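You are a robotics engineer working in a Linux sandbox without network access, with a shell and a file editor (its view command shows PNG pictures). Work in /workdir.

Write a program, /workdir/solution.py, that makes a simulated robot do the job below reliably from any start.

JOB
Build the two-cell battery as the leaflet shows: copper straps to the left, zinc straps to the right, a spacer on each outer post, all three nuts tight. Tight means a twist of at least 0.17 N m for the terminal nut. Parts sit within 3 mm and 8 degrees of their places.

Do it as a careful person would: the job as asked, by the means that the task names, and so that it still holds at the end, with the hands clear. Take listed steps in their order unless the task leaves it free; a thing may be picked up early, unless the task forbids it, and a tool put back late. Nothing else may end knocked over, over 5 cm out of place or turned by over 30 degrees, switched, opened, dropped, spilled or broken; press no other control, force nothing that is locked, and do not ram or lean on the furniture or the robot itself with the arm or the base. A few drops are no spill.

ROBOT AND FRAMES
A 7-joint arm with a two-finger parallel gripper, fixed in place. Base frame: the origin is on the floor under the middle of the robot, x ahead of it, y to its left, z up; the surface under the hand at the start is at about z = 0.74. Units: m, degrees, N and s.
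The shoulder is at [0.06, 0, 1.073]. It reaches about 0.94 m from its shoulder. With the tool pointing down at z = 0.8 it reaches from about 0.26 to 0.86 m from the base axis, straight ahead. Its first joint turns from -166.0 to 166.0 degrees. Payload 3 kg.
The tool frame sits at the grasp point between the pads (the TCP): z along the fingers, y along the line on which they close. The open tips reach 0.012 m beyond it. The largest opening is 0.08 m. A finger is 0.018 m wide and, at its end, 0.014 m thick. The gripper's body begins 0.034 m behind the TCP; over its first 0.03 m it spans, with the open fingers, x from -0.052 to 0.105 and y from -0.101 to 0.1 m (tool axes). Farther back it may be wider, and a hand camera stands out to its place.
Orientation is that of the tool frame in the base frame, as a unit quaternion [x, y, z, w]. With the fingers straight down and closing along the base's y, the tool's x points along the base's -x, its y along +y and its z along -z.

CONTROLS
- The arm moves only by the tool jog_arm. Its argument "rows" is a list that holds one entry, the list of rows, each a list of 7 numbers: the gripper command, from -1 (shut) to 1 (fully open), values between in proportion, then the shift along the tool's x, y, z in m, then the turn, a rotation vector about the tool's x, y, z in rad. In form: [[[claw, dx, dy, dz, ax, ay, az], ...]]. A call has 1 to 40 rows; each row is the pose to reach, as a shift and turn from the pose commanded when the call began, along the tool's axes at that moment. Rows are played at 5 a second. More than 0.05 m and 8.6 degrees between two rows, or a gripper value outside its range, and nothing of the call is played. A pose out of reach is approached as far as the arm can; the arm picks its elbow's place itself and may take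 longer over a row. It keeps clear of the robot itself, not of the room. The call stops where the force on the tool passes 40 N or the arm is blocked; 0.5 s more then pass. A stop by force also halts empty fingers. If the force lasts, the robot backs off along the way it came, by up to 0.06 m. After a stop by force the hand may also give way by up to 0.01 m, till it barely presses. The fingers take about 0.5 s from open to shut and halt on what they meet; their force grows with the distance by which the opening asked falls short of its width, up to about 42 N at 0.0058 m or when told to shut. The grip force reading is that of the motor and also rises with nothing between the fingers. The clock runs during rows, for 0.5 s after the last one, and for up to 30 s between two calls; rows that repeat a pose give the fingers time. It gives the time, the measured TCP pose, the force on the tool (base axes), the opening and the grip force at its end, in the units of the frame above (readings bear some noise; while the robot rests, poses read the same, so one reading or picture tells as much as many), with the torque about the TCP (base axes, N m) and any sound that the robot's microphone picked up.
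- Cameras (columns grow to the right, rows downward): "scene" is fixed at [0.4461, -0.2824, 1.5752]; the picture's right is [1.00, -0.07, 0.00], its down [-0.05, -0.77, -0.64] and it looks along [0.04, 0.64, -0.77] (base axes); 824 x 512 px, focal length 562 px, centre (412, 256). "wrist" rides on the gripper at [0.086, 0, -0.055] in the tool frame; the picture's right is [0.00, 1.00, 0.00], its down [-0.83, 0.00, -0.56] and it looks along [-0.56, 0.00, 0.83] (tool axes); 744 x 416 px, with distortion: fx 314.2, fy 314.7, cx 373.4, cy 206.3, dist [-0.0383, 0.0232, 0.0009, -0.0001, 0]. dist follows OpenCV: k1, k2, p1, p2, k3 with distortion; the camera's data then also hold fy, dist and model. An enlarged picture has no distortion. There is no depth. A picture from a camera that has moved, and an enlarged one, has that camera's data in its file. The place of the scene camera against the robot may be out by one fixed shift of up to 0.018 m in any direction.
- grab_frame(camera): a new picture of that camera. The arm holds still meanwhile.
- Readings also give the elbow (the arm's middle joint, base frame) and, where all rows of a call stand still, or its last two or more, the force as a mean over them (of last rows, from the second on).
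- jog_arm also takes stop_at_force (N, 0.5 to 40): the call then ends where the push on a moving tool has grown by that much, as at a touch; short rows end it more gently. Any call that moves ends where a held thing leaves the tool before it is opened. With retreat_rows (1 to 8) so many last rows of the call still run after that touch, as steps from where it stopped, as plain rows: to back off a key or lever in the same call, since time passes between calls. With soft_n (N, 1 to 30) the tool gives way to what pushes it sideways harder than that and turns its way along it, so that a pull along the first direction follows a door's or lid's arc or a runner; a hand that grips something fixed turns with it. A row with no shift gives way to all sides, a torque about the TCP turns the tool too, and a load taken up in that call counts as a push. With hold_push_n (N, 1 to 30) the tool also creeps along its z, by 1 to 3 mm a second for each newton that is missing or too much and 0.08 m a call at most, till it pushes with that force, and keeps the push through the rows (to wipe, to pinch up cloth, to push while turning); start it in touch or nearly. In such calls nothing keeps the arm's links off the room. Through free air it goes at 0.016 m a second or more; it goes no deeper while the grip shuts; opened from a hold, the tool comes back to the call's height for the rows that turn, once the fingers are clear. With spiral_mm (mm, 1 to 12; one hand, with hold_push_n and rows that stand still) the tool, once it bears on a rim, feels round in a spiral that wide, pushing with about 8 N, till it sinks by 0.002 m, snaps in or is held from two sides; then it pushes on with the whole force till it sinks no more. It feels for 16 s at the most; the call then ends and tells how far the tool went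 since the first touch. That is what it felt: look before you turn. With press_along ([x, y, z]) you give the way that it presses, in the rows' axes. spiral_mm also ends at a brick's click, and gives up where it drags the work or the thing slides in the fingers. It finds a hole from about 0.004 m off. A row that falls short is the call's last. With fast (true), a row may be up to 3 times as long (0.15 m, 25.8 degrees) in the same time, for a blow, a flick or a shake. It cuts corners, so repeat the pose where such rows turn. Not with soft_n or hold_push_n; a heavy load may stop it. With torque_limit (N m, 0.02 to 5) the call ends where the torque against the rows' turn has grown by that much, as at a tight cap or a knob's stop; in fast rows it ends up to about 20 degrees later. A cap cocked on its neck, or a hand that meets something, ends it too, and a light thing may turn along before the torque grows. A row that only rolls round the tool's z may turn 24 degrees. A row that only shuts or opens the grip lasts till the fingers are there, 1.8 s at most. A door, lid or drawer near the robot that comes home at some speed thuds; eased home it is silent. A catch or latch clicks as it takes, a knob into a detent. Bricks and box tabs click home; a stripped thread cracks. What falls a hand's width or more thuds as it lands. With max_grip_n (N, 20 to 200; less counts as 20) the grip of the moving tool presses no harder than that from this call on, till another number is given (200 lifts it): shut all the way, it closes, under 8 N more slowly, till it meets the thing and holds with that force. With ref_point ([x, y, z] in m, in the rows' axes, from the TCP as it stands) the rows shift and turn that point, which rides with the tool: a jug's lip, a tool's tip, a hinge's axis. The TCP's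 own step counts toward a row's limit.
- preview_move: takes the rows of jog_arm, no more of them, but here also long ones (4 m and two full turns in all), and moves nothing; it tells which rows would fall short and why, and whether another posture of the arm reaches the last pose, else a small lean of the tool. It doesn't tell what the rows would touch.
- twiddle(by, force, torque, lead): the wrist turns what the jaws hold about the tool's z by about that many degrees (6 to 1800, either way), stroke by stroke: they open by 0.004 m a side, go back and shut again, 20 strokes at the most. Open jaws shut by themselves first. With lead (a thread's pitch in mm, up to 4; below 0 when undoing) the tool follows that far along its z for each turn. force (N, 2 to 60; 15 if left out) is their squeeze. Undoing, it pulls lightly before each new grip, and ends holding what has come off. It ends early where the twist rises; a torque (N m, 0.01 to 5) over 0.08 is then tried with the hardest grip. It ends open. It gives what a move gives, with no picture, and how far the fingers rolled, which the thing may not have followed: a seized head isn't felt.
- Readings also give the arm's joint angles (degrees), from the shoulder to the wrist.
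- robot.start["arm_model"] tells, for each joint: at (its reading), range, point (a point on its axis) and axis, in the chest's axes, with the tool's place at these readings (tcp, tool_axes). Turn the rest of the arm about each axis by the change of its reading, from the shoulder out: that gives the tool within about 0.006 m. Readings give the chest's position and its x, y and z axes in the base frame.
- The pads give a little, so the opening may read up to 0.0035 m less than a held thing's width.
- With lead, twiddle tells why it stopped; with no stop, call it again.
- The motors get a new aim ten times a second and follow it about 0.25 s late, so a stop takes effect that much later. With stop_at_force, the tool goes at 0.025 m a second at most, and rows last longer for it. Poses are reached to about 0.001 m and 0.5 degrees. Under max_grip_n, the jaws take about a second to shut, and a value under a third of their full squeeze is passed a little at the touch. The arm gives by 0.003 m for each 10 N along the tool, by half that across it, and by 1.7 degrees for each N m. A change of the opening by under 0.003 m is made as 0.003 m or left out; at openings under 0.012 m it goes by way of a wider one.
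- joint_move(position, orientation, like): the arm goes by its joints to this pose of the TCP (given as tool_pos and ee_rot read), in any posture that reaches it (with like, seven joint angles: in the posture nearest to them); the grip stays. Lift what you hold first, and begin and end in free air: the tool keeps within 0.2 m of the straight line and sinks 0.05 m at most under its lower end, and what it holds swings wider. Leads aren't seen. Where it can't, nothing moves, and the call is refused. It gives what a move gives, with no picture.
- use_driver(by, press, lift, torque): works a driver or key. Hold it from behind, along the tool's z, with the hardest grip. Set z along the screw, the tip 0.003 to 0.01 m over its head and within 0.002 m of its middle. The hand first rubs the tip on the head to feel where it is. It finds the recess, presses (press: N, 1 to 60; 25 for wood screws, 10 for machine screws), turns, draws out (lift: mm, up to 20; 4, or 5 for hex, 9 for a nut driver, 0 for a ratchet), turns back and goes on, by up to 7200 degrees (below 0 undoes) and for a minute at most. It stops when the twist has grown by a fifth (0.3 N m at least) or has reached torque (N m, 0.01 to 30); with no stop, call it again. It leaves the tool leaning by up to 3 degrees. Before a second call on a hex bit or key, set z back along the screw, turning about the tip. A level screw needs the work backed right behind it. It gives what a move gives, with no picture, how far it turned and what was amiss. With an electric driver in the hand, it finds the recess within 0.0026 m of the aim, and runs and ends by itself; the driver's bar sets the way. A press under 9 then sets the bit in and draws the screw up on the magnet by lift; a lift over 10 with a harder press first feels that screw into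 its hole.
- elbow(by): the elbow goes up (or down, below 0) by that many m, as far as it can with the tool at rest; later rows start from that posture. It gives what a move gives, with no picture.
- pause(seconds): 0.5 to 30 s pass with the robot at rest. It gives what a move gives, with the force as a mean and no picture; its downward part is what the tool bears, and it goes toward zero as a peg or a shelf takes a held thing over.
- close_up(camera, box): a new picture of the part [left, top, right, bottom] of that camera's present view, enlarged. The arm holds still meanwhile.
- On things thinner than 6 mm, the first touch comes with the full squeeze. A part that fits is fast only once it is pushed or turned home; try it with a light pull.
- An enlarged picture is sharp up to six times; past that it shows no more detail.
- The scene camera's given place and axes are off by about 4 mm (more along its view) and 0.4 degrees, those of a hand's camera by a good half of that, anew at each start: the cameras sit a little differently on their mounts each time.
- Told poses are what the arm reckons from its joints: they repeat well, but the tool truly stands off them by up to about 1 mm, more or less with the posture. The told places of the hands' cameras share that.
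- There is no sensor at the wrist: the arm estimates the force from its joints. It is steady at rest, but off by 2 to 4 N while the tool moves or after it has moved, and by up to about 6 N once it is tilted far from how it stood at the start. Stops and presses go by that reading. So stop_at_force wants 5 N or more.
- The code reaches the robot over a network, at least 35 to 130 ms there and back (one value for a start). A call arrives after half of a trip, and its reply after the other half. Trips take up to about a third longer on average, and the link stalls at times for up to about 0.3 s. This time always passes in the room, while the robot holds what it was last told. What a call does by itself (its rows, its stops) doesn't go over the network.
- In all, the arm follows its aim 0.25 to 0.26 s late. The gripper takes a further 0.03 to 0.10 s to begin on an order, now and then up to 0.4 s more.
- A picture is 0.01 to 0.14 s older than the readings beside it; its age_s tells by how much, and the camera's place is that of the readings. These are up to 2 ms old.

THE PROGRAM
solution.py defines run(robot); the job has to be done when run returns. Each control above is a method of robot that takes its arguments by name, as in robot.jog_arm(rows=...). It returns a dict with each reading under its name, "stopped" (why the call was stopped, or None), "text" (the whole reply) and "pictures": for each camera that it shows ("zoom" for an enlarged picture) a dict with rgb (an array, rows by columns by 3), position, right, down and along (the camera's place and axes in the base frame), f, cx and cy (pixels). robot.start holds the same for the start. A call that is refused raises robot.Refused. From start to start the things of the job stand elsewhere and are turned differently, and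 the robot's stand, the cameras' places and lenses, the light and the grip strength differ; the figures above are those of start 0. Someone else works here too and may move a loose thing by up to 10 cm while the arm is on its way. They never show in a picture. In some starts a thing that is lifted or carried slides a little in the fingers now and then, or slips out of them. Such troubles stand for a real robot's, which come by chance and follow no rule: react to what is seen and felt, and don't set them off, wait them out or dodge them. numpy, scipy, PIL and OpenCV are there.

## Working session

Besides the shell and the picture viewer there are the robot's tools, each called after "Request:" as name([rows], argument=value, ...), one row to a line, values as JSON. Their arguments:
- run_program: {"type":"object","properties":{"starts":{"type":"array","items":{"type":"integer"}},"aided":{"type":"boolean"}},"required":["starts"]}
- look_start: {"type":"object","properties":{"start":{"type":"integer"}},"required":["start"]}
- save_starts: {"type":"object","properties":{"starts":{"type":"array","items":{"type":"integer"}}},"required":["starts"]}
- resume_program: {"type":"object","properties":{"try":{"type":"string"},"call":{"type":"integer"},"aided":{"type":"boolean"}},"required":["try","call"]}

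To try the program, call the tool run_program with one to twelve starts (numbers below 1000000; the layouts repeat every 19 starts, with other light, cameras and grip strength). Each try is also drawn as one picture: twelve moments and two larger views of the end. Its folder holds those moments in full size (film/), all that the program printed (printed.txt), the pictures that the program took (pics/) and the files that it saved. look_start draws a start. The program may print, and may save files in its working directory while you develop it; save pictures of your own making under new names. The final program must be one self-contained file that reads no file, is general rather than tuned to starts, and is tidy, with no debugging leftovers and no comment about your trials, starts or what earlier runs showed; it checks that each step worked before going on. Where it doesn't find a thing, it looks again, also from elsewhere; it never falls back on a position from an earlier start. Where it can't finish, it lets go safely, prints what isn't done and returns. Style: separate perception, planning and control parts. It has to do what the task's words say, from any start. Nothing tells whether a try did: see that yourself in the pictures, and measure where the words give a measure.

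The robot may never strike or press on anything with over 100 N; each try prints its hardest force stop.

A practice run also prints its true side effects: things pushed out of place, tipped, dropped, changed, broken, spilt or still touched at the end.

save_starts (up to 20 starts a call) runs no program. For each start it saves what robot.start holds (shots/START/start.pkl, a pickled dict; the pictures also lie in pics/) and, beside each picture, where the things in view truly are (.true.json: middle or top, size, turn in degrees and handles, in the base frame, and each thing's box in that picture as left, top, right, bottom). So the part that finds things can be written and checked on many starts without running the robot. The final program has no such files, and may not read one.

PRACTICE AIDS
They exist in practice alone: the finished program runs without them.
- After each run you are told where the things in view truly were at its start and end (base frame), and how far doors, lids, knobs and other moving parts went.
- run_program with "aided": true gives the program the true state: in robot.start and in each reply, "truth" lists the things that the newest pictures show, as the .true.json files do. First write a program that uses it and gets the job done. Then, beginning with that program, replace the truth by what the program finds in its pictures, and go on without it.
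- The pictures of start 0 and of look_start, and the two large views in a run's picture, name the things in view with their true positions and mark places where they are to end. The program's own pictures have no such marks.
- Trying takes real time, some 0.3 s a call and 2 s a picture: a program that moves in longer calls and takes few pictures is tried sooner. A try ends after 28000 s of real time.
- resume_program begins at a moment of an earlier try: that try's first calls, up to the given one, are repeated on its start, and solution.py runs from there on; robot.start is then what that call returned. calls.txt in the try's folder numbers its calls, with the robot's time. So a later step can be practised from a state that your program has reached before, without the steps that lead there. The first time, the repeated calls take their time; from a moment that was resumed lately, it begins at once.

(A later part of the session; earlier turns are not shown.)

```bash
cd /workdir; sed -n '160,203p' runs/020_start61/log.txt | grep -E "search|porous|look" | cut -c1-260; echo; sed -n '232,236p;308,318p;334,345p' runs/020_start65/log.txt | cut -c1-250; echo;  sed -n '386,456p' runs/020_start65/log.txt | grep -vE "locate (nut|spacer|zinc|rod|parts)" | cut -c1-220 | head -40; echo; sed -n '60,72p' runs/020_start67/log.txt | cut -c1-250
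```

```text
!! right porous pot: the part slipped out of the fingers
#115 look v028 f=311
#117 look v029 f=311
  search porous pot anyhow q0.51 s0.8 [0.772 0.412 0.754] l74 TRUTH d=[2.3 -14.2 -13.2] tilt 46
#119 look v030 f=875
  locate porous pot q0.14 s0.67 moved [0.7 1.3 -0.3] rot [ 1.2 -4.5 -0. ] lean 69.4 TRUTH d=[3.1 -12.9 -13.5] tilt 46
  locate porous pot q0.17 s0.66 moved [0.5 0.3 -0.3] rot [-1.1  2.6 -0. ] lean 113.1 TRUTH d=[3.6 -12.6 -13.8] tilt 46
#121 look v031 f=311
#123 look v032 f=311
#125 look v033 f=311
#127 look v034 f=311
#129 look v035 f=311
#131 look v036 f=311
  search porous pot anyhow q0.51 s1.9 [0.739 0.348 0.783] l115 TRUTH d=[7.2 -12.1 -13.0] tilt 46 | q0.48 s1.9 [0.773 0.413 0.75 ] l65 TRUTH d=[6.2 -12.2 -12.0] tilt 46
== right porous pot STAGE zinc rod 0>90 cost 29.2 depth 0.0152 off 0.0099 tilt 45/45 roll 10/-27 r 0.69 at [0.679 0.317 0.745]  [real 490 cpu 83 s 351 MB]

== right porous pot STAGE porous pot 89>0 cost 14.4 depth 0.0335 off 0.0076 tilt 39/52 roll 43/45 r 0.64 at [0.651 0.024 0.757]  [real 523 cpu 97 s 388 MB]
#142 jog n=25  t=378 p=[0.7196, 0.0901, 0.9088] F=[-1.8, 1.6, 0.1] M=0.32 g=0 w=0.0795 j=[17, 74, -23, 23, 10, 120, -48]  {'out of reach, approached as far as the arm can': 'row 16 (row 16: the arm is stretched; short by 0.006 m and 1.0 degrees)'}
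!! right porous pot: the arm stopped on its way: the pose was not reached
#143 jog n=1  t=378 p=[0.7188, 0.0889, 0.9084] F=[-2.3, 1.4, -0.2] M=0.44 g=0 w=0.0795 j=[16, 74, -23, 23, 10, 120, -47]  
#144 jog n=10 {'stop_at_force': 8.0} t=379 p=[0.7189, 0.09, 0.9113] F=[-1.0, 0.6, -0.9] M=0.28 g=0 w=0.0795 j=[17, 73, -23, 25, 10, 120, -47]  {'out of reach, approached as far as the arm can': 'row 3 (row 3: the arm is stretched; short by 0.006 m an
== right porous pot STAGE porous pot 90>12 cost 15.3 depth 0.0455 off 0.0046 tilt 38/40 roll 38/44 r 0.63 at [0.651 0.024 0.758]  [real 595 cpu 111 s 388 MB]
#170 jog n=15  t=441 p=[0.7103, 0.0804, 0.8056] F=[-3.7, 0.7, -0.2] M=0.48 g=0 w=0.0795 j=[22, 62, -16, 61, -6, 90, -31]  
#171 look v044 f=537
  locate porous pot q0.90 s0.82 moved [-0.1 -0.5 -0.7] rot [-0.  -0.3 -0. ] lean 89.4 TRUTH d=[-0.2 -0.3 0.2] tilt 90
  locate porous pot q0.90 s0.82 moved [0.0 0.0 0.0] rot [-0.  0. -0.] lean 90.6 TRUTH d=[-0.2 -0.3 0.2] tilt 90
#172 jog n=3  t=442 p=[0.7105, 0.0806, 0.8062] F=[-3.0, 1.6, -0.9] M=0.38 g=0 w=0.0435 j=[22, 62, -16, 61, -5, 89, -32]  
#173 jog n=15 {'stop_at_force': 8.0} t=446 p=[0.6862, 0.0564, 0.7621] F=[-1.5, 1.0, 0.8] M=0.37 g=0 w=0.0435 j=[22, 60, -16, 72, -6, 80, -31]  
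#174 jog n=1 {'max_grip_n': 22.0} t=448 p=[0.6863, 0.0568, 0.7623] F=[-2.6, 1.6, 1.7] M=0.34 g=18 w=0.0329 j=[22, 61, -16, 72, -6, 81, -31]  
INJECT at 0.052
!! right porous pot: the part slipped out of the fingers
#176 jog n=1  t=451 p=[0.6846, 0.0562, 0.8148] F=[-4.0, 2.6, 1.3] M=0.66 g=0 w=0.0428 j=[20, 83, -20, 27, -11, 120, -36]  {'heard': 'thud'}
== right porous pot STAGE porous pot 90>12 cost 15.5 depth 0.0162 off 0.0047 tilt 30/48 roll 43/44 r 0.57 at [0.691 0.062 0.759]  [real 625 cpu 115 s 388 MB]
#182 jog n=18  t=469 p=[0.6147, -0.0115, 0.8107] F=[-2.1, -2.3, 1.3] M=0.14 g=0 w=0.0799 j=[-16, 27, 16, 129, 74, 15, -118]  
#183 look v047 f=872
  locate porous pot q0.58 s1.00 moved [0.6 0.4 -1.3] rot [-0.1 -0.3 -0. ] lean 90.0 TRUTH d=[0.7 0.1 0.1] tilt 90
  locate porous pot q0.77 s0.85 moved [0.0 0.0 -0.0] rot [-0. -0.  0.] lean 90.0 TRUTH d=[0.8 0.1 0.1] tilt 90
== right porous pot STAGE porous pot 90>0 cost 12.5 depth 0.0332 off 0.0044 tilt 45/45 roll 40/44 r 0.62 at [0.632 0.006 0.757]  [real 633 cpu 116 s 388 MB]
#184 jog n=29  t=477 p=[0.7044, 0.0745, 0.7998] F=[-2.5, -1.6, -0.6] M=0.28 g=0 w=0.0799 j=[19, 69, -11, 50, -12, 100, -31]  
#185 look v048 f=563
  locate porous pot q0.89 s0.82 moved [-0.4 -0.9 0.2] rot [ 0.1 -1.1  0. ] lean 88.9 TRUTH d=[0.3 -0.9 0.3] tilt 90
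  locate porous pot q0.89 s0.82 moved [0.0 0.0 0.0] rot [ 0.  0. -0.] lean 91.1 TRUTH d=[0.3 -0.9 0.3] tilt 90
== right porous pot STAGE porous pot 91>12 cost 15.9 depth 0.0162 off 0.0047 tilt 31/48 roll 43/44 r 0.57 at [0.691 0.062 0.758]  [real 640 cpu 118 s 388 MB]
#186 jog n=29  t=484 p=[0.6142, -0.0127, 0.8088] F=[-1.4, -3.0, 1.3] M=0.28 g=0 w=0.0799 j=[-18, 27, 18, 128, 77, 14, -121]  

== right porous pot direct cost 1.7 depth 0.0105 off 0.0000 tilt 0/0 roll 44/104 r 0.57 at [0.635 0.008 0.741]  [real 728 cpu 136 s 388 MB]
#211 jog n=14  t=560 p=[0.6352, 0.0079, 0.8795] F=[-2.4, 0.2, -0.6] M=0.14 g=0 w=0.0797 j=[4, 20, -3, 122, 2, 37, -45]  
#212 look v056 f=776
  locate porous pot q0.86 s1.00 moved [-0.3 0.0 -0.4] rot [ 0.1 -0.1 -0. ] lean 0.2 TRUTH d=[-0.3 -0.8 0.2] tilt 0
  locate porous pot q0.83 s0.85 moved [-0.0 0.0 0.1] rot [ 0.   0.1 -0. ] lean 179.6 TRUTH d=[-0.3 -0.8 0.3] tilt 0
#213 jog n=3  t=562 p=[0.6346, 0.0081, 0.8782] F=[-2.6, -0.7, 0.4] M=0.12 g=0 w=0.0470 j=[4, 20, -3, 122, 2, 37, -46]  
#214 jog n=14 {'stop_at_force': 8.0} t=565 p=[0.6344, 0.0086, 0.8239] F=[-2.0, -0.2, 1.1] M=0.17 g=0 w=0.0437 j=[3, 27, -2, 122, 3, 31, -46]  
#215 jog n=1 {'max_grip_n': 22.0} t=567 p=[0.6344, 0.0086, 0.8238] F=[-1.8, -0.2, 2.0] M=0.11 g=18 w=0.0326 j=[3, 27, -2, 122, 3, 31, -46]  
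#216 jog n=26  t=571 p=[0.5947, 0.177, 0.9628] F=[-3.0, -0.3, 1.2] M=0.12 g=0 w=0.0251 j=[10, 10, 9, 122, -2, 47, -76] STOP stopped in row 19: the held thing left the tool; the commanded pose is now the measured one {'he
!! right porous pot: the part slipped out of the fingers
#217 jog n=1  t=572 p=[0.5947, 0.177, 0.963] F=[-3.0, -0.2, 1.4] M=0.11 g=0 w=0.0356 j=[10, 10, 9, 122, -2, 47, -76]  
#218 jog n=10 {'stop_at_force': 8.0} t=574 p=[0.5947, 0.1772, 0.9933] F=[-3.6, -0.8, -0.7] M=0.08 g=0 w=0.0356 j=[10, 8, 9, 121, -2, 51, -76]  {'heard': 'crash'}
#219 jog n=19  t=579 p=[0.5805, 0.1802, 0.9796] F=[-2.7, -0.3, 1.0] M=0.17 g=0 w=0.0799 j=[15, 16, 2, 109, 9, 72, 24]  
#220 look v057 f=311
#221 jog n=16  t=583 p=[0.5915, 0.1633, 0.9789] F=[-1.3, 0.4, -0.4] M=0.27 g=0 w=0.0799 j=[15, 13, 8, 114, -20, 65, -46]  
#222 look v058 f=311
  search porous pot anyhow 
#223 jog n=8  t=588 p=[0.6123, 0.0741, 1.0274] F=[-2.6, -0.2, 0.6] M=0.23 g=0 w=0.0799 j=[10, 13, 2, 106, -11, 77, -30]  
#224 look v059 f=311
#225 jog n=11  t=591 p=[0.4356, 0.2506, 1.0277] F=[-0.9, 0.1, -0.8] M=0.14 g=0 w=0.0799 j=[22, -3, 13, 126, -3, 76, -9]  
#226 look v060 f=311
#227 jog n=11  t=594 p=[0.2597, 0.4274, 1.0277] F=[0.1, -1.5, 1.3] M=0.17 g=0 w=0.0799 j=[35, 0, 28, 122, 6, 76, 16]  
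#228 look v061 f=311
#229 jog n=10  t=597 p=[0.4224, 0.5891, 1.0278] F=[-2.7, -0.2, 0.1] M=0.23 g=0 w=0.0799 j=[45, 47, 23, 55, -11, 99, 18]  
#230 look v062 f=311
#231 jog n=11  t=600 p=[0.5974, 0.4127, 1.0269] F=[-2.8, -1.5, 0.3] M=0.22 g=0 w=0.0799 j=[28, 42, 18, 62, -12, 97, -2]  
#232 look v063 f=311
#233 jog n=11  t=602 p=[0.7502, 0.2118, 1.0204] F=[-1.9, -0.1, 1.6] M=0.22 g=0 w=0.0799 j=[11, 45, 12, 58, -13, 89, -22]  
#234 look v064 f=311
  search porous pot anyhow 
#235 jog n=14  t=613 p=[0.6456, 0.0679, 1.0276] F=[-2.7, -0.2, -0.6] M=0.14 g=0 w=0.0799 j=[-5, 8, 17, 117, -27, 54, -88]  
#236 look v065 f=311
#237 jog n=11  t=616 p=[0.4689, 0.2446, 1.0276] F=[1.3, 0.2, 0.5] M=0.11 g=0 w=0.0799 j=[8, -8, 29, 134, -18, 58, -69]  
#238 look v066 f=311
#239 jog n=11  t=619 p=[0.2927, 0.421, 1.0281] F=[0.1, 0.3, 1.5] M=0.13 g=0 w=0.0799 j=[22, -2, 44, 125, -14, 70, -43]  
#240 look v067 f=311
#241 jog n=10  t=622 p=[0.456, 0.5836, 1.027] F=[-2.1, 1.3, -0.6] M=0.21 g=0 w=0.0799 j=[39, 44, 35, 64, -37, 92, -43]  
#242 look v068 f=311
#243 jog n=11  t=625 p=[0.6324, 0.4069, 1.0275] F=[-0.9, -0.8, -0.8] M=0.20 g=0 w=0.0799 j=[17, 37, 33, 76, -37, 81, -60]  
#244 look v069 f=311

#31 jog n=3  t=122 p=[0.1141, 0.4636, 0.8473] F=[0.1, 1.1, 0.9] M=0.17 g=0 w=0.0690 j=[93, 11, -9, 144, 4, 25, -54]  
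#32 jog n=15 {'stop_at_force': 8.0} t=125 p=[0.1138, 0.4638, 0.7916] F=[0.3, 1.6, -0.5] M=0.23 g=0 w=0.0690 j=[93, 20, -8, 142, 9, 17, -59]  
#33 jog n=1 {'max_grip_n': 22.0} t=127 p=[0.1138, 0.4637, 0.7918] F=[0.5, 1.1, -0.1] M=0.11 g=22 w=0.0575 j=[92, 20, -7, 143, 10, 17, -59]  
INJECT at 0.078
!! left jar: the part slipped out of the fingers
#35 jog n=1  t=132 p=[0.114, 0.4639, 0.8703] F=[-0.5, 0.2, -0.6] M=0.04 g=0 w=0.0099 j=[105, 17, -15, 128, -19, 58, -32]  
#36 jog n=10 {'stop_at_force': 8.0} t=135 p=[0.1037, 0.4742, 0.8961] F=[0.7, 1.3, -2.0] M=0.12 g=0 w=0.0099 j=[106, 15, -14, 126, -18, 63, -32]  
== left jar direct cost 2.1 depth 0.0180 off 0.0030 tilt 0/0 roll 53/64 r 0.64 at [0.457 0.497 0.74 ]  [real 269 cpu 83 s 970 MB]
!! left jar: there is no clear way
#37 jog n=1  t=143 p=[0.1039, 0.4741, 0.896] F=[0.7, 1.3, -2.0] M=0.12 g=0 w=0.0200 j=[106, 15, -14, 126, -18, 63, -32]  
#38 jog n=10 {'stop_at_force': 8.0} t=146 p=[0.0936, 0.4848, 0.9224] F=[0.2, 0.5, -2.0] M=0.08 g=0 w=0.0200 j=[106, 14, -13, 123, -18, 67, -32]  
== left jar direct cost 2.1 depth 0.0180 off 0.0030 tilt 0/0 roll 53/64 r 0.64 at [0.457 0.497 0.74 ]  [real 284 cpu 90 s 970 MB]
!! left jar: there is no clear way
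```

```bash
cd /workdir; grep -nE "^(==|!!|INJECT)" runs/020_start63/log.txt | cut -c1-150; grep -B12 -m1 "the hand met something" runs/020_start63/log.txt | cut -c1-230;  grep -B8 -m1 "pot is not where" runs/020_start63/log.txt | cut -c1-230; grep -nE "^(==|!!|INJECT)" runs/020_start68/log.txt | cut -c1-150; grep -h "heard" runs/020_start6[35]/log.txt | sed 's/.*t=\([0-9]*\) .*heard/\1 heard/' | tr '\n' ' '
```

```text
30:== left jar direct cost 1.9 depth 0.0180 off 0.0000 tilt 0/0 roll 42/-56 r 0.48 at [0.158 0.473 0.74 ]  [real 165 cpu 47 s 356 MB]
54:== right jar direct cost 2.1 depth 0.0180 off 0.0030 tilt 0/0 roll 50/74 r 0.39 at [0.199 0.365 0.74 ]  [real 234 cpu 50 s 356 MB]
77:== left copper sleeve direct cost 1.4 depth 0.0130 off 0.0000 tilt 0/0 roll 34/-71 r 0.53 at [0.361 0.442 0.739]  [real 286 cpu 55 s 356 MB]
84:INJECT at 0.094
85:!! left copper sleeve: the part slipped out of the fingers
105:== left copper sleeve direct cost 3.3 depth 0.0116 off 0.0003 tilt 10/10 roll 72/-101 r 0.61 at [0.215 0.59  0.742]  [real 323 cpu 65 s 356 MB]
133:== right copper sleeve STAGE copper sleeve 89>0 cost 13.1 depth 0.0155 off 0.0016 tilt 40/52 roll 109/88 r 0.53 at [0.311 0.504 0.766]  [real 383 
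140:!! right copper sleeve: the hand met something on its way to the part
160:== right copper sleeve STAGE copper sleeve 91>0 cost 14.8 depth 0.0235 off 0.0046 tilt 41/52 roll 110/76 r 0.54 at [0.311 0.505 0.766]  [real 414 
181:== right copper sleeve direct cost 1.7 depth 0.0130 off 0.0000 tilt 0/0 roll 182/-90 r 0.46 at [0.194 0.436 0.739]  [real 458 cpu 74 s 356 MB]
208:== left porous pot direct cost 1.7 depth 0.0105 off 0.0000 tilt 0/0 roll 43/79 r 0.57 at [0.634 0.023 0.741]  [real 517 cpu 81 s 356 MB]
231:== right porous pot direct cost 1.8 depth 0.0105 off 0.0000 tilt 0/0 roll 125/90 r 0.66 at [0.661 0.279 0.741]  [real 561 cpu 85 s 356 MB]
239:INJECT at 0.063
240:!! right porous pot: the part slipped out of the fingers
262:== right porous pot STAGE porous pot 90>12 cost 19.9 depth 0.0462 off 0.0077 tilt 33/48 roll -60/49 r 0.65 at [0.604 0.313 0.758]  [real 617 cpu 9
267:!! right porous pot: the porous pot is not where it should be
288:== right porous pot PUSH [0.558 0.406 0.757] lean 91
315:== right porous pot PUSH [0.581 0.373 0.756] lean 89
342:== right porous pot PUSH [0.643 0.268 0.759] lean 92
365:== right porous pot STAGE porous pot 90>0 cost 14.7 depth 0.0232 off 0.0074 tilt 47/45 roll 68/49 r 0.67 at [0.659 0.272 0.758]  [real 802 cpu 148
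388:== right porous pot direct cost 1.7 depth 0.0105 off 0.0000 tilt 0/0 roll 48/90 r 0.55 at [ 0.605 -0.033  0.739]  [real 864 cpu 152 s 356 MB]
411:== left spacer direct cost 0.9 depth 0.0055 off 0.0000 tilt 0/0 roll 45/44 r 0.49 at [0.528 0.128 0.758]  [real 911 cpu 154 s 356 MB]
436:== right spacer direct cost 1.6 depth 0.0035 off 0.0000 tilt 0/0 roll 39/50 r 0.47 at [0.497 0.167 0.757]  [real 951 cpu 157 s 356 MB]
461:== left zinc rod direct cost 0.2 depth 0.0180 off 0.0000 tilt 0/0 roll 108/94 r 0.70 at [0.727 0.209 0.746]  [real 989 cpu 158 s 356 MB]
487:== right zinc rod direct cost 0.2 depth 0.0180 off 0.0000 tilt 0/0 roll 109/105 r 0.65 at [0.685 0.179 0.745]  [real 1031 cpu 159 s 356 MB]
511:== left nut direct cost 0.5 depth 0.0130 off 0.0030 tilt 0/0 roll 28/89 r 0.44 at [0.436 0.234 0.749]  [real 1072 cpu 161 s 356 MB]
538:== middle nut direct cost 0.6 depth 0.0105 off 0.0000 tilt 0/0 roll 49/40 r 0.38 at [0.272 0.321 0.739]  [real 1111 cpu 163 s 356 MB]
546:INJECT at 0.052
547:!! middle nut: the part slipped out of the fingers
558:== middle nut direct cost 0.6 depth 0.0105 off 0.0000 tilt 0/0 roll 51/40 r 0.38 at [0.283 0.304 0.74 ]  [real 1138 cpu 167 s 356 MB]
585:== right nut direct cost 1.0 depth 0.0105 off 0.0000 tilt 0/0 roll 41/50 r 0.35 at [0.38  0.131 0.738]  [real 1174 cpu 169 s 356 MB]
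593:INJECT at 0.087
594:!! right nut: the part slipped out of the fingers
638:== right nut PUSH [0.552 0.234 0.758] lean 74
639:!! Stopped: there is no nut that the hand can get at
642:!! Not done: right nut
#86 jog n=4  t=232 p=[0.4522, 0.3574, 0.8802] F=[-2.8, 0.0, 2.3] M=-0.09 g=0 w=0.0801 j=[70, 17, -26, 129, -6, 39, 110]  
#87 look v022 f=660
  locate copper sleeve q0.72 s0.68 moved [-1.1 1.4 0.1] rot [ 0.5 -0.1 -0.1] lean 0.1 TRUTH d=[-0.0 0.4 -0.0] tilt 0 dyaw -0.0
  SITS left copper sleeve [1.8 0.0 0.1] lean 0.5 yaw -0.1
  SITS left copper sleeve [1.8 0.0 0.1] lean 0.5 yaw -0.1
== right copper sleeve STAGE copper sleeve 89>0 cost 13.1 depth 0.0155 off 0.0016 tilt 40/52 roll 109/88 r 0.53 at [0.311 0.504 0.766]  [real 383 cpu 68 s 356 MB]
#88 jog n=23  t=240 p=[0.3309, 0.4218, 0.9079] F=[-2.8, -0.1, 2.3] M=-0.03 g=0 w=0.0801 j=[70, 5, -12, 143, -40, 24, 35]  
#89 jog n=26  t=246 p=[0.2118, 0.4877, 0.8114] F=[-3.1, 0.4, 2.3] M=-0.11 g=0 w=0.0801 j=[83, 22, -7, 135, -94, 29, -13]  
#90 look v023 f=499
  locate copper sleeve q0.75 s0.71 moved [-0.2 0.3 -2.0] rot [-0.8  0.  -1.6] lean 90.1 TRUTH d=[-0.4 -3.5 5.4] tilt 90 dyaw -0.2
#91 jog n=3  t=247 p=[0.2114, 0.4851, 0.8071] F=[-3.4, 0.7, 1.8] M=-0.13 g=0 w=0.0588 j=[83, 22, -7, 135, -98, 30, -8]  
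#92 jog n=14 {'stop_at_force': 8.0} t=250 p=[0.2435, 0.4997, 0.767] F=[-2.4, -0.9, 2.5] M=-0.03 g=0 w=0.0588 j=[80, 31, -8, 128, -104, 28, -4] STOP stopped in row 14: the force on the tool changed by as much as was asked; the comm
!! right copper sleeve: the hand met something on its way to the part
#165 look v039 f=846
  locate porous pot q0.89 s0.82 moved [-0.5 -0.4 0.4] rot [ 0.1  0.7 -0. ] lean 90.3 TRUTH d=[-0.9 0.2 1.4] tilt 90
  locate porous pot q0.89 s0.82 moved [0.0 -0.0 -0.0] rot [ 0. -0.  0.] lean 89.7 TRUTH d=[-0.9 0.2 1.4] tilt 90
== right porous pot STAGE porous pot 90>12 cost 19.9 depth 0.0462 off 0.0077 tilt 33/48 roll -60/49 r 0.65 at [0.604 0.313 0.758]  [real 617 cpu 98 s 356 MB]
#166 jog n=24  t=446 p=[0.6754, 0.2877, 0.8118] F=[-3.3, 3.0, 1.8] M=0.24 g=0 w=0.0801 j=[26, 66, -11, 51, 23, 95, 48]  
#167 look v040 f=547
  locate porous pot q0.07 s0.82 moved [-0.3 -2.2 -1.9] rot [-4.6  0.3 -0.2] lean 90.0 TRUTH d=[54.8 -78.0 -0.5] tilt 90
  locate porous pot q0.10 s0.82 moved [3.6 -6.3 0.8] rot [-2.5  1.1 -0. ] lean 91.1 TRUTH d=[58.4 -84.3 0.2] tilt 90
!! right porous pot: the porous pot is not where it should be
30:== left jar STAGE copper sleeve 0>0 cost 6.4 depth 0.0180 off 0.0000 tilt 0/0 roll 14/48 r 0.71 at [0.495 0.562 0.74 ]  [real 182 cpu 59 s 433 MB]
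37:INJECT at 0.087
38:!! left jar: the part slipped out of the fingers
60:== left jar direct cost 2.1 depth 0.0180 off 0.0030 tilt 0/0 roll 41/115 r 0.52 at [0.288 0.475 0.74 ]  [real 236 cpu 71 s 433 MB]
87:== right jar direct cost 1.8 depth 0.0180 off 0.0000 tilt 0/0 roll 51/64 r 0.63 at [0.131 0.623 0.742]  [real 297 cpu 73 s 433 MB]
115:== left copper sleeve STAGE copper sleeve 90>90 cost 21.4 depth 0.0510 off 0.0050 tilt 15/1 roll 81/-32 r 0.73 at [0.509 0.582 0.764]  [real 354 c
135:== left copper sleeve direct cost 1.8 depth 0.0130 off 0.0000 tilt 0/0 roll -82/-50 r 0.66 at [0.34  0.603 0.74 ]  [real 399 cpu 82 s 433 MB]
159:== right copper sleeve STAGE copper sleeve 90>0 cost 11.6 depth 0.0230 off 0.0042 tilt 52/38 roll 147/46 r 0.59 at [0.226 0.622 0.765]  [real 442 
182:== right copper sleeve direct cost 1.5 depth 0.0130 off 0.0000 tilt 0/0 roll 154/-86 r 0.65 at [0.271 0.612 0.74 ]  [real 489 cpu 87 s 433 MB]
209:== left porous pot direct cost 1.7 depth 0.0105 off 0.0000 tilt 0/0 roll 51/85 r 0.59 at [0.594 0.241 0.741]  [real 553 cpu 95 s 433 MB]
232:== right porous pot direct cost 2.2 depth 0.0080 off 0.0000 tilt 0/0 roll 54/94 r 0.56 at [0.514 0.325 0.74 ]  [real 601 cpu 99 s 433 MB]
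240:INJECT at 0.087
241:!! right porous pot: the part slipped out of the fingers
258:== right porous pot STAGE porous pot 85>90 cost 21.6 depth 0.0510 off 0.0080 tilt 5/0 roll 55/48 r 0.55 at [0.494 0.292 0.757]  [real 635 cpu 107 
281:== right porous pot direct cost 10.3 depth 0.0075 off 0.0012 tilt 51/38 roll 45/94 r 0.58 at [0.58  0.079 0.756]  [real 678 cpu 109 s 433 MB]
304:== left spacer direct cost 1.6 depth 0.0035 off 0.0000 tilt 0/0 roll 52/50 r 0.48 at [0.441 0.293 0.757]  [real 724 cpu 112 s 433 MB]
329:== right spacer direct cost 1.6 depth 0.0035 off 0.0000 tilt 0/0 roll 43/38 r 0.49 at [0.479 0.26  0.757]  [real 759 cpu 115 s 433 MB]
355:== left zinc rod direct cost 0.3 depth 0.0180 off 0.0000 tilt 0/0 roll 132/85 r 0.76 at [0.69  0.42  0.746]  [real 797 cpu 116 s 433 MB]
381:== right zinc rod direct cost 0.3 depth 0.0180 off 0.0000 tilt 0/0 roll 135/94 r 0.72 at [0.677 0.37  0.746]  [real 850 cpu 118 s 433 MB]
407:== left nut direct cost 0.3 depth 0.0105 off 0.0000 tilt 0/0 roll 44/50 r 0.52 at [0.193 0.505 0.74 ]  [real 900 cpu 120 s 433 MB]
415:INJECT at 0.087
416:!! left nut: the part slipped out of the fingers
428:== left nut direct cost 0.3 depth 0.0105 off 0.0000 tilt 0/0 roll 42/50 r 0.41 at [0.333 0.299 0.739]  [real 933 cpu 125 s 433 MB]
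456:== middle nut direct cost 1.1 depth 0.0105 off 0.0000 tilt 0/0 roll 33/104 r 0.54 at [0.461 0.359 0.74 ]  [real 980 cpu 129 s 433 MB]
484:== right nut STAGE nut 157>90 cost 26.0 depth 0.0188 off 0.0074 tilt 22/45 roll 51/18 r 0.50 at [0.205 0.485 0.76 ]  [real 1021 cpu 131 s 433 MB]
489:!! right nut: the nut is not where it should be
499:== right nut STAGE nut 92>12 cost 18.8 depth 0.0112 off 0.0077 tilt 32/48 roll 45/47 r 0.50 at [0.202 0.491 0.754]  [real 1042 cpu 136 s 433 MB]
507:INJECT at 0.087
508:!! right nut: the part slipped out of the fingers
518:== right nut direct cost 0.3 depth 0.0105 off 0.0000 tilt 0/0 roll 49/83 r 0.51 at [0.221 0.479 0.739]  [real 1073 cpu 139 s 433 MB]
523:== right nut STAGE nut 180>105 cost 30.8 depth 0.0288 off 0.0014 tilt 45/30 roll 20/33 r 0.51 at [0.221 0.479 0.755]  [real 1081 cpu 141 s 433 MB]
546:== right nut direct cost 6.6 depth 0.0152 off 0.0074 tilt 45/45 roll 32/39 r 0.55 at [0.587 0.11  0.751]  [real 1128 cpu 143 s 433 MB]
555:!! right nut: the part slipped out of the fingers
565:== right nut direct cost 0.3 depth 0.0105 off 0.0000 tilt 0/0 roll -27/83 r 0.64 at [0.688 0.138 0.739]  [real 1157 cpu 146 s 433 MB]
570:== right nut STAGE nut 180>105 cost 30.8 depth 0.0288 off 0.0014 tilt 45/30 roll 72/33 r 0.64 at [0.688 0.138 0.754]  [real 1166 cpu 148 s 433 MB]
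593:== right nut STAGE nut 90>12 cost 17.6 depth 0.0087 off 0.0047 tilt 30/48 roll 31/48 r 0.54 at [0.603 0.119 0.752]  [real 1212 cpu 150 s 433 MB]
616:== right nut STAGE nut 179>105 cost 30.9 depth 0.0288 off 0.0014 tilt 46/30 roll 59/33 r 0.55 at [0.597 0.114 0.754]  [real 1259 cpu 153 s 433 MB]
638:== right nut direct cost 6.6 depth 0.0152 off 0.0074 tilt 45/45 roll 34/39 r 0.55 at [0.589 0.11  0.751]  [real 1302 cpu 154 s 433 MB]
668:!! The battery is built and its three nuts are tight.
451 heard': 'thud'} 571 heard': 'thud', 'stopped in row 19': 'the held thing left the tool; the commanded pose is now the measured one'} 574 heard': 'crash'} 
```

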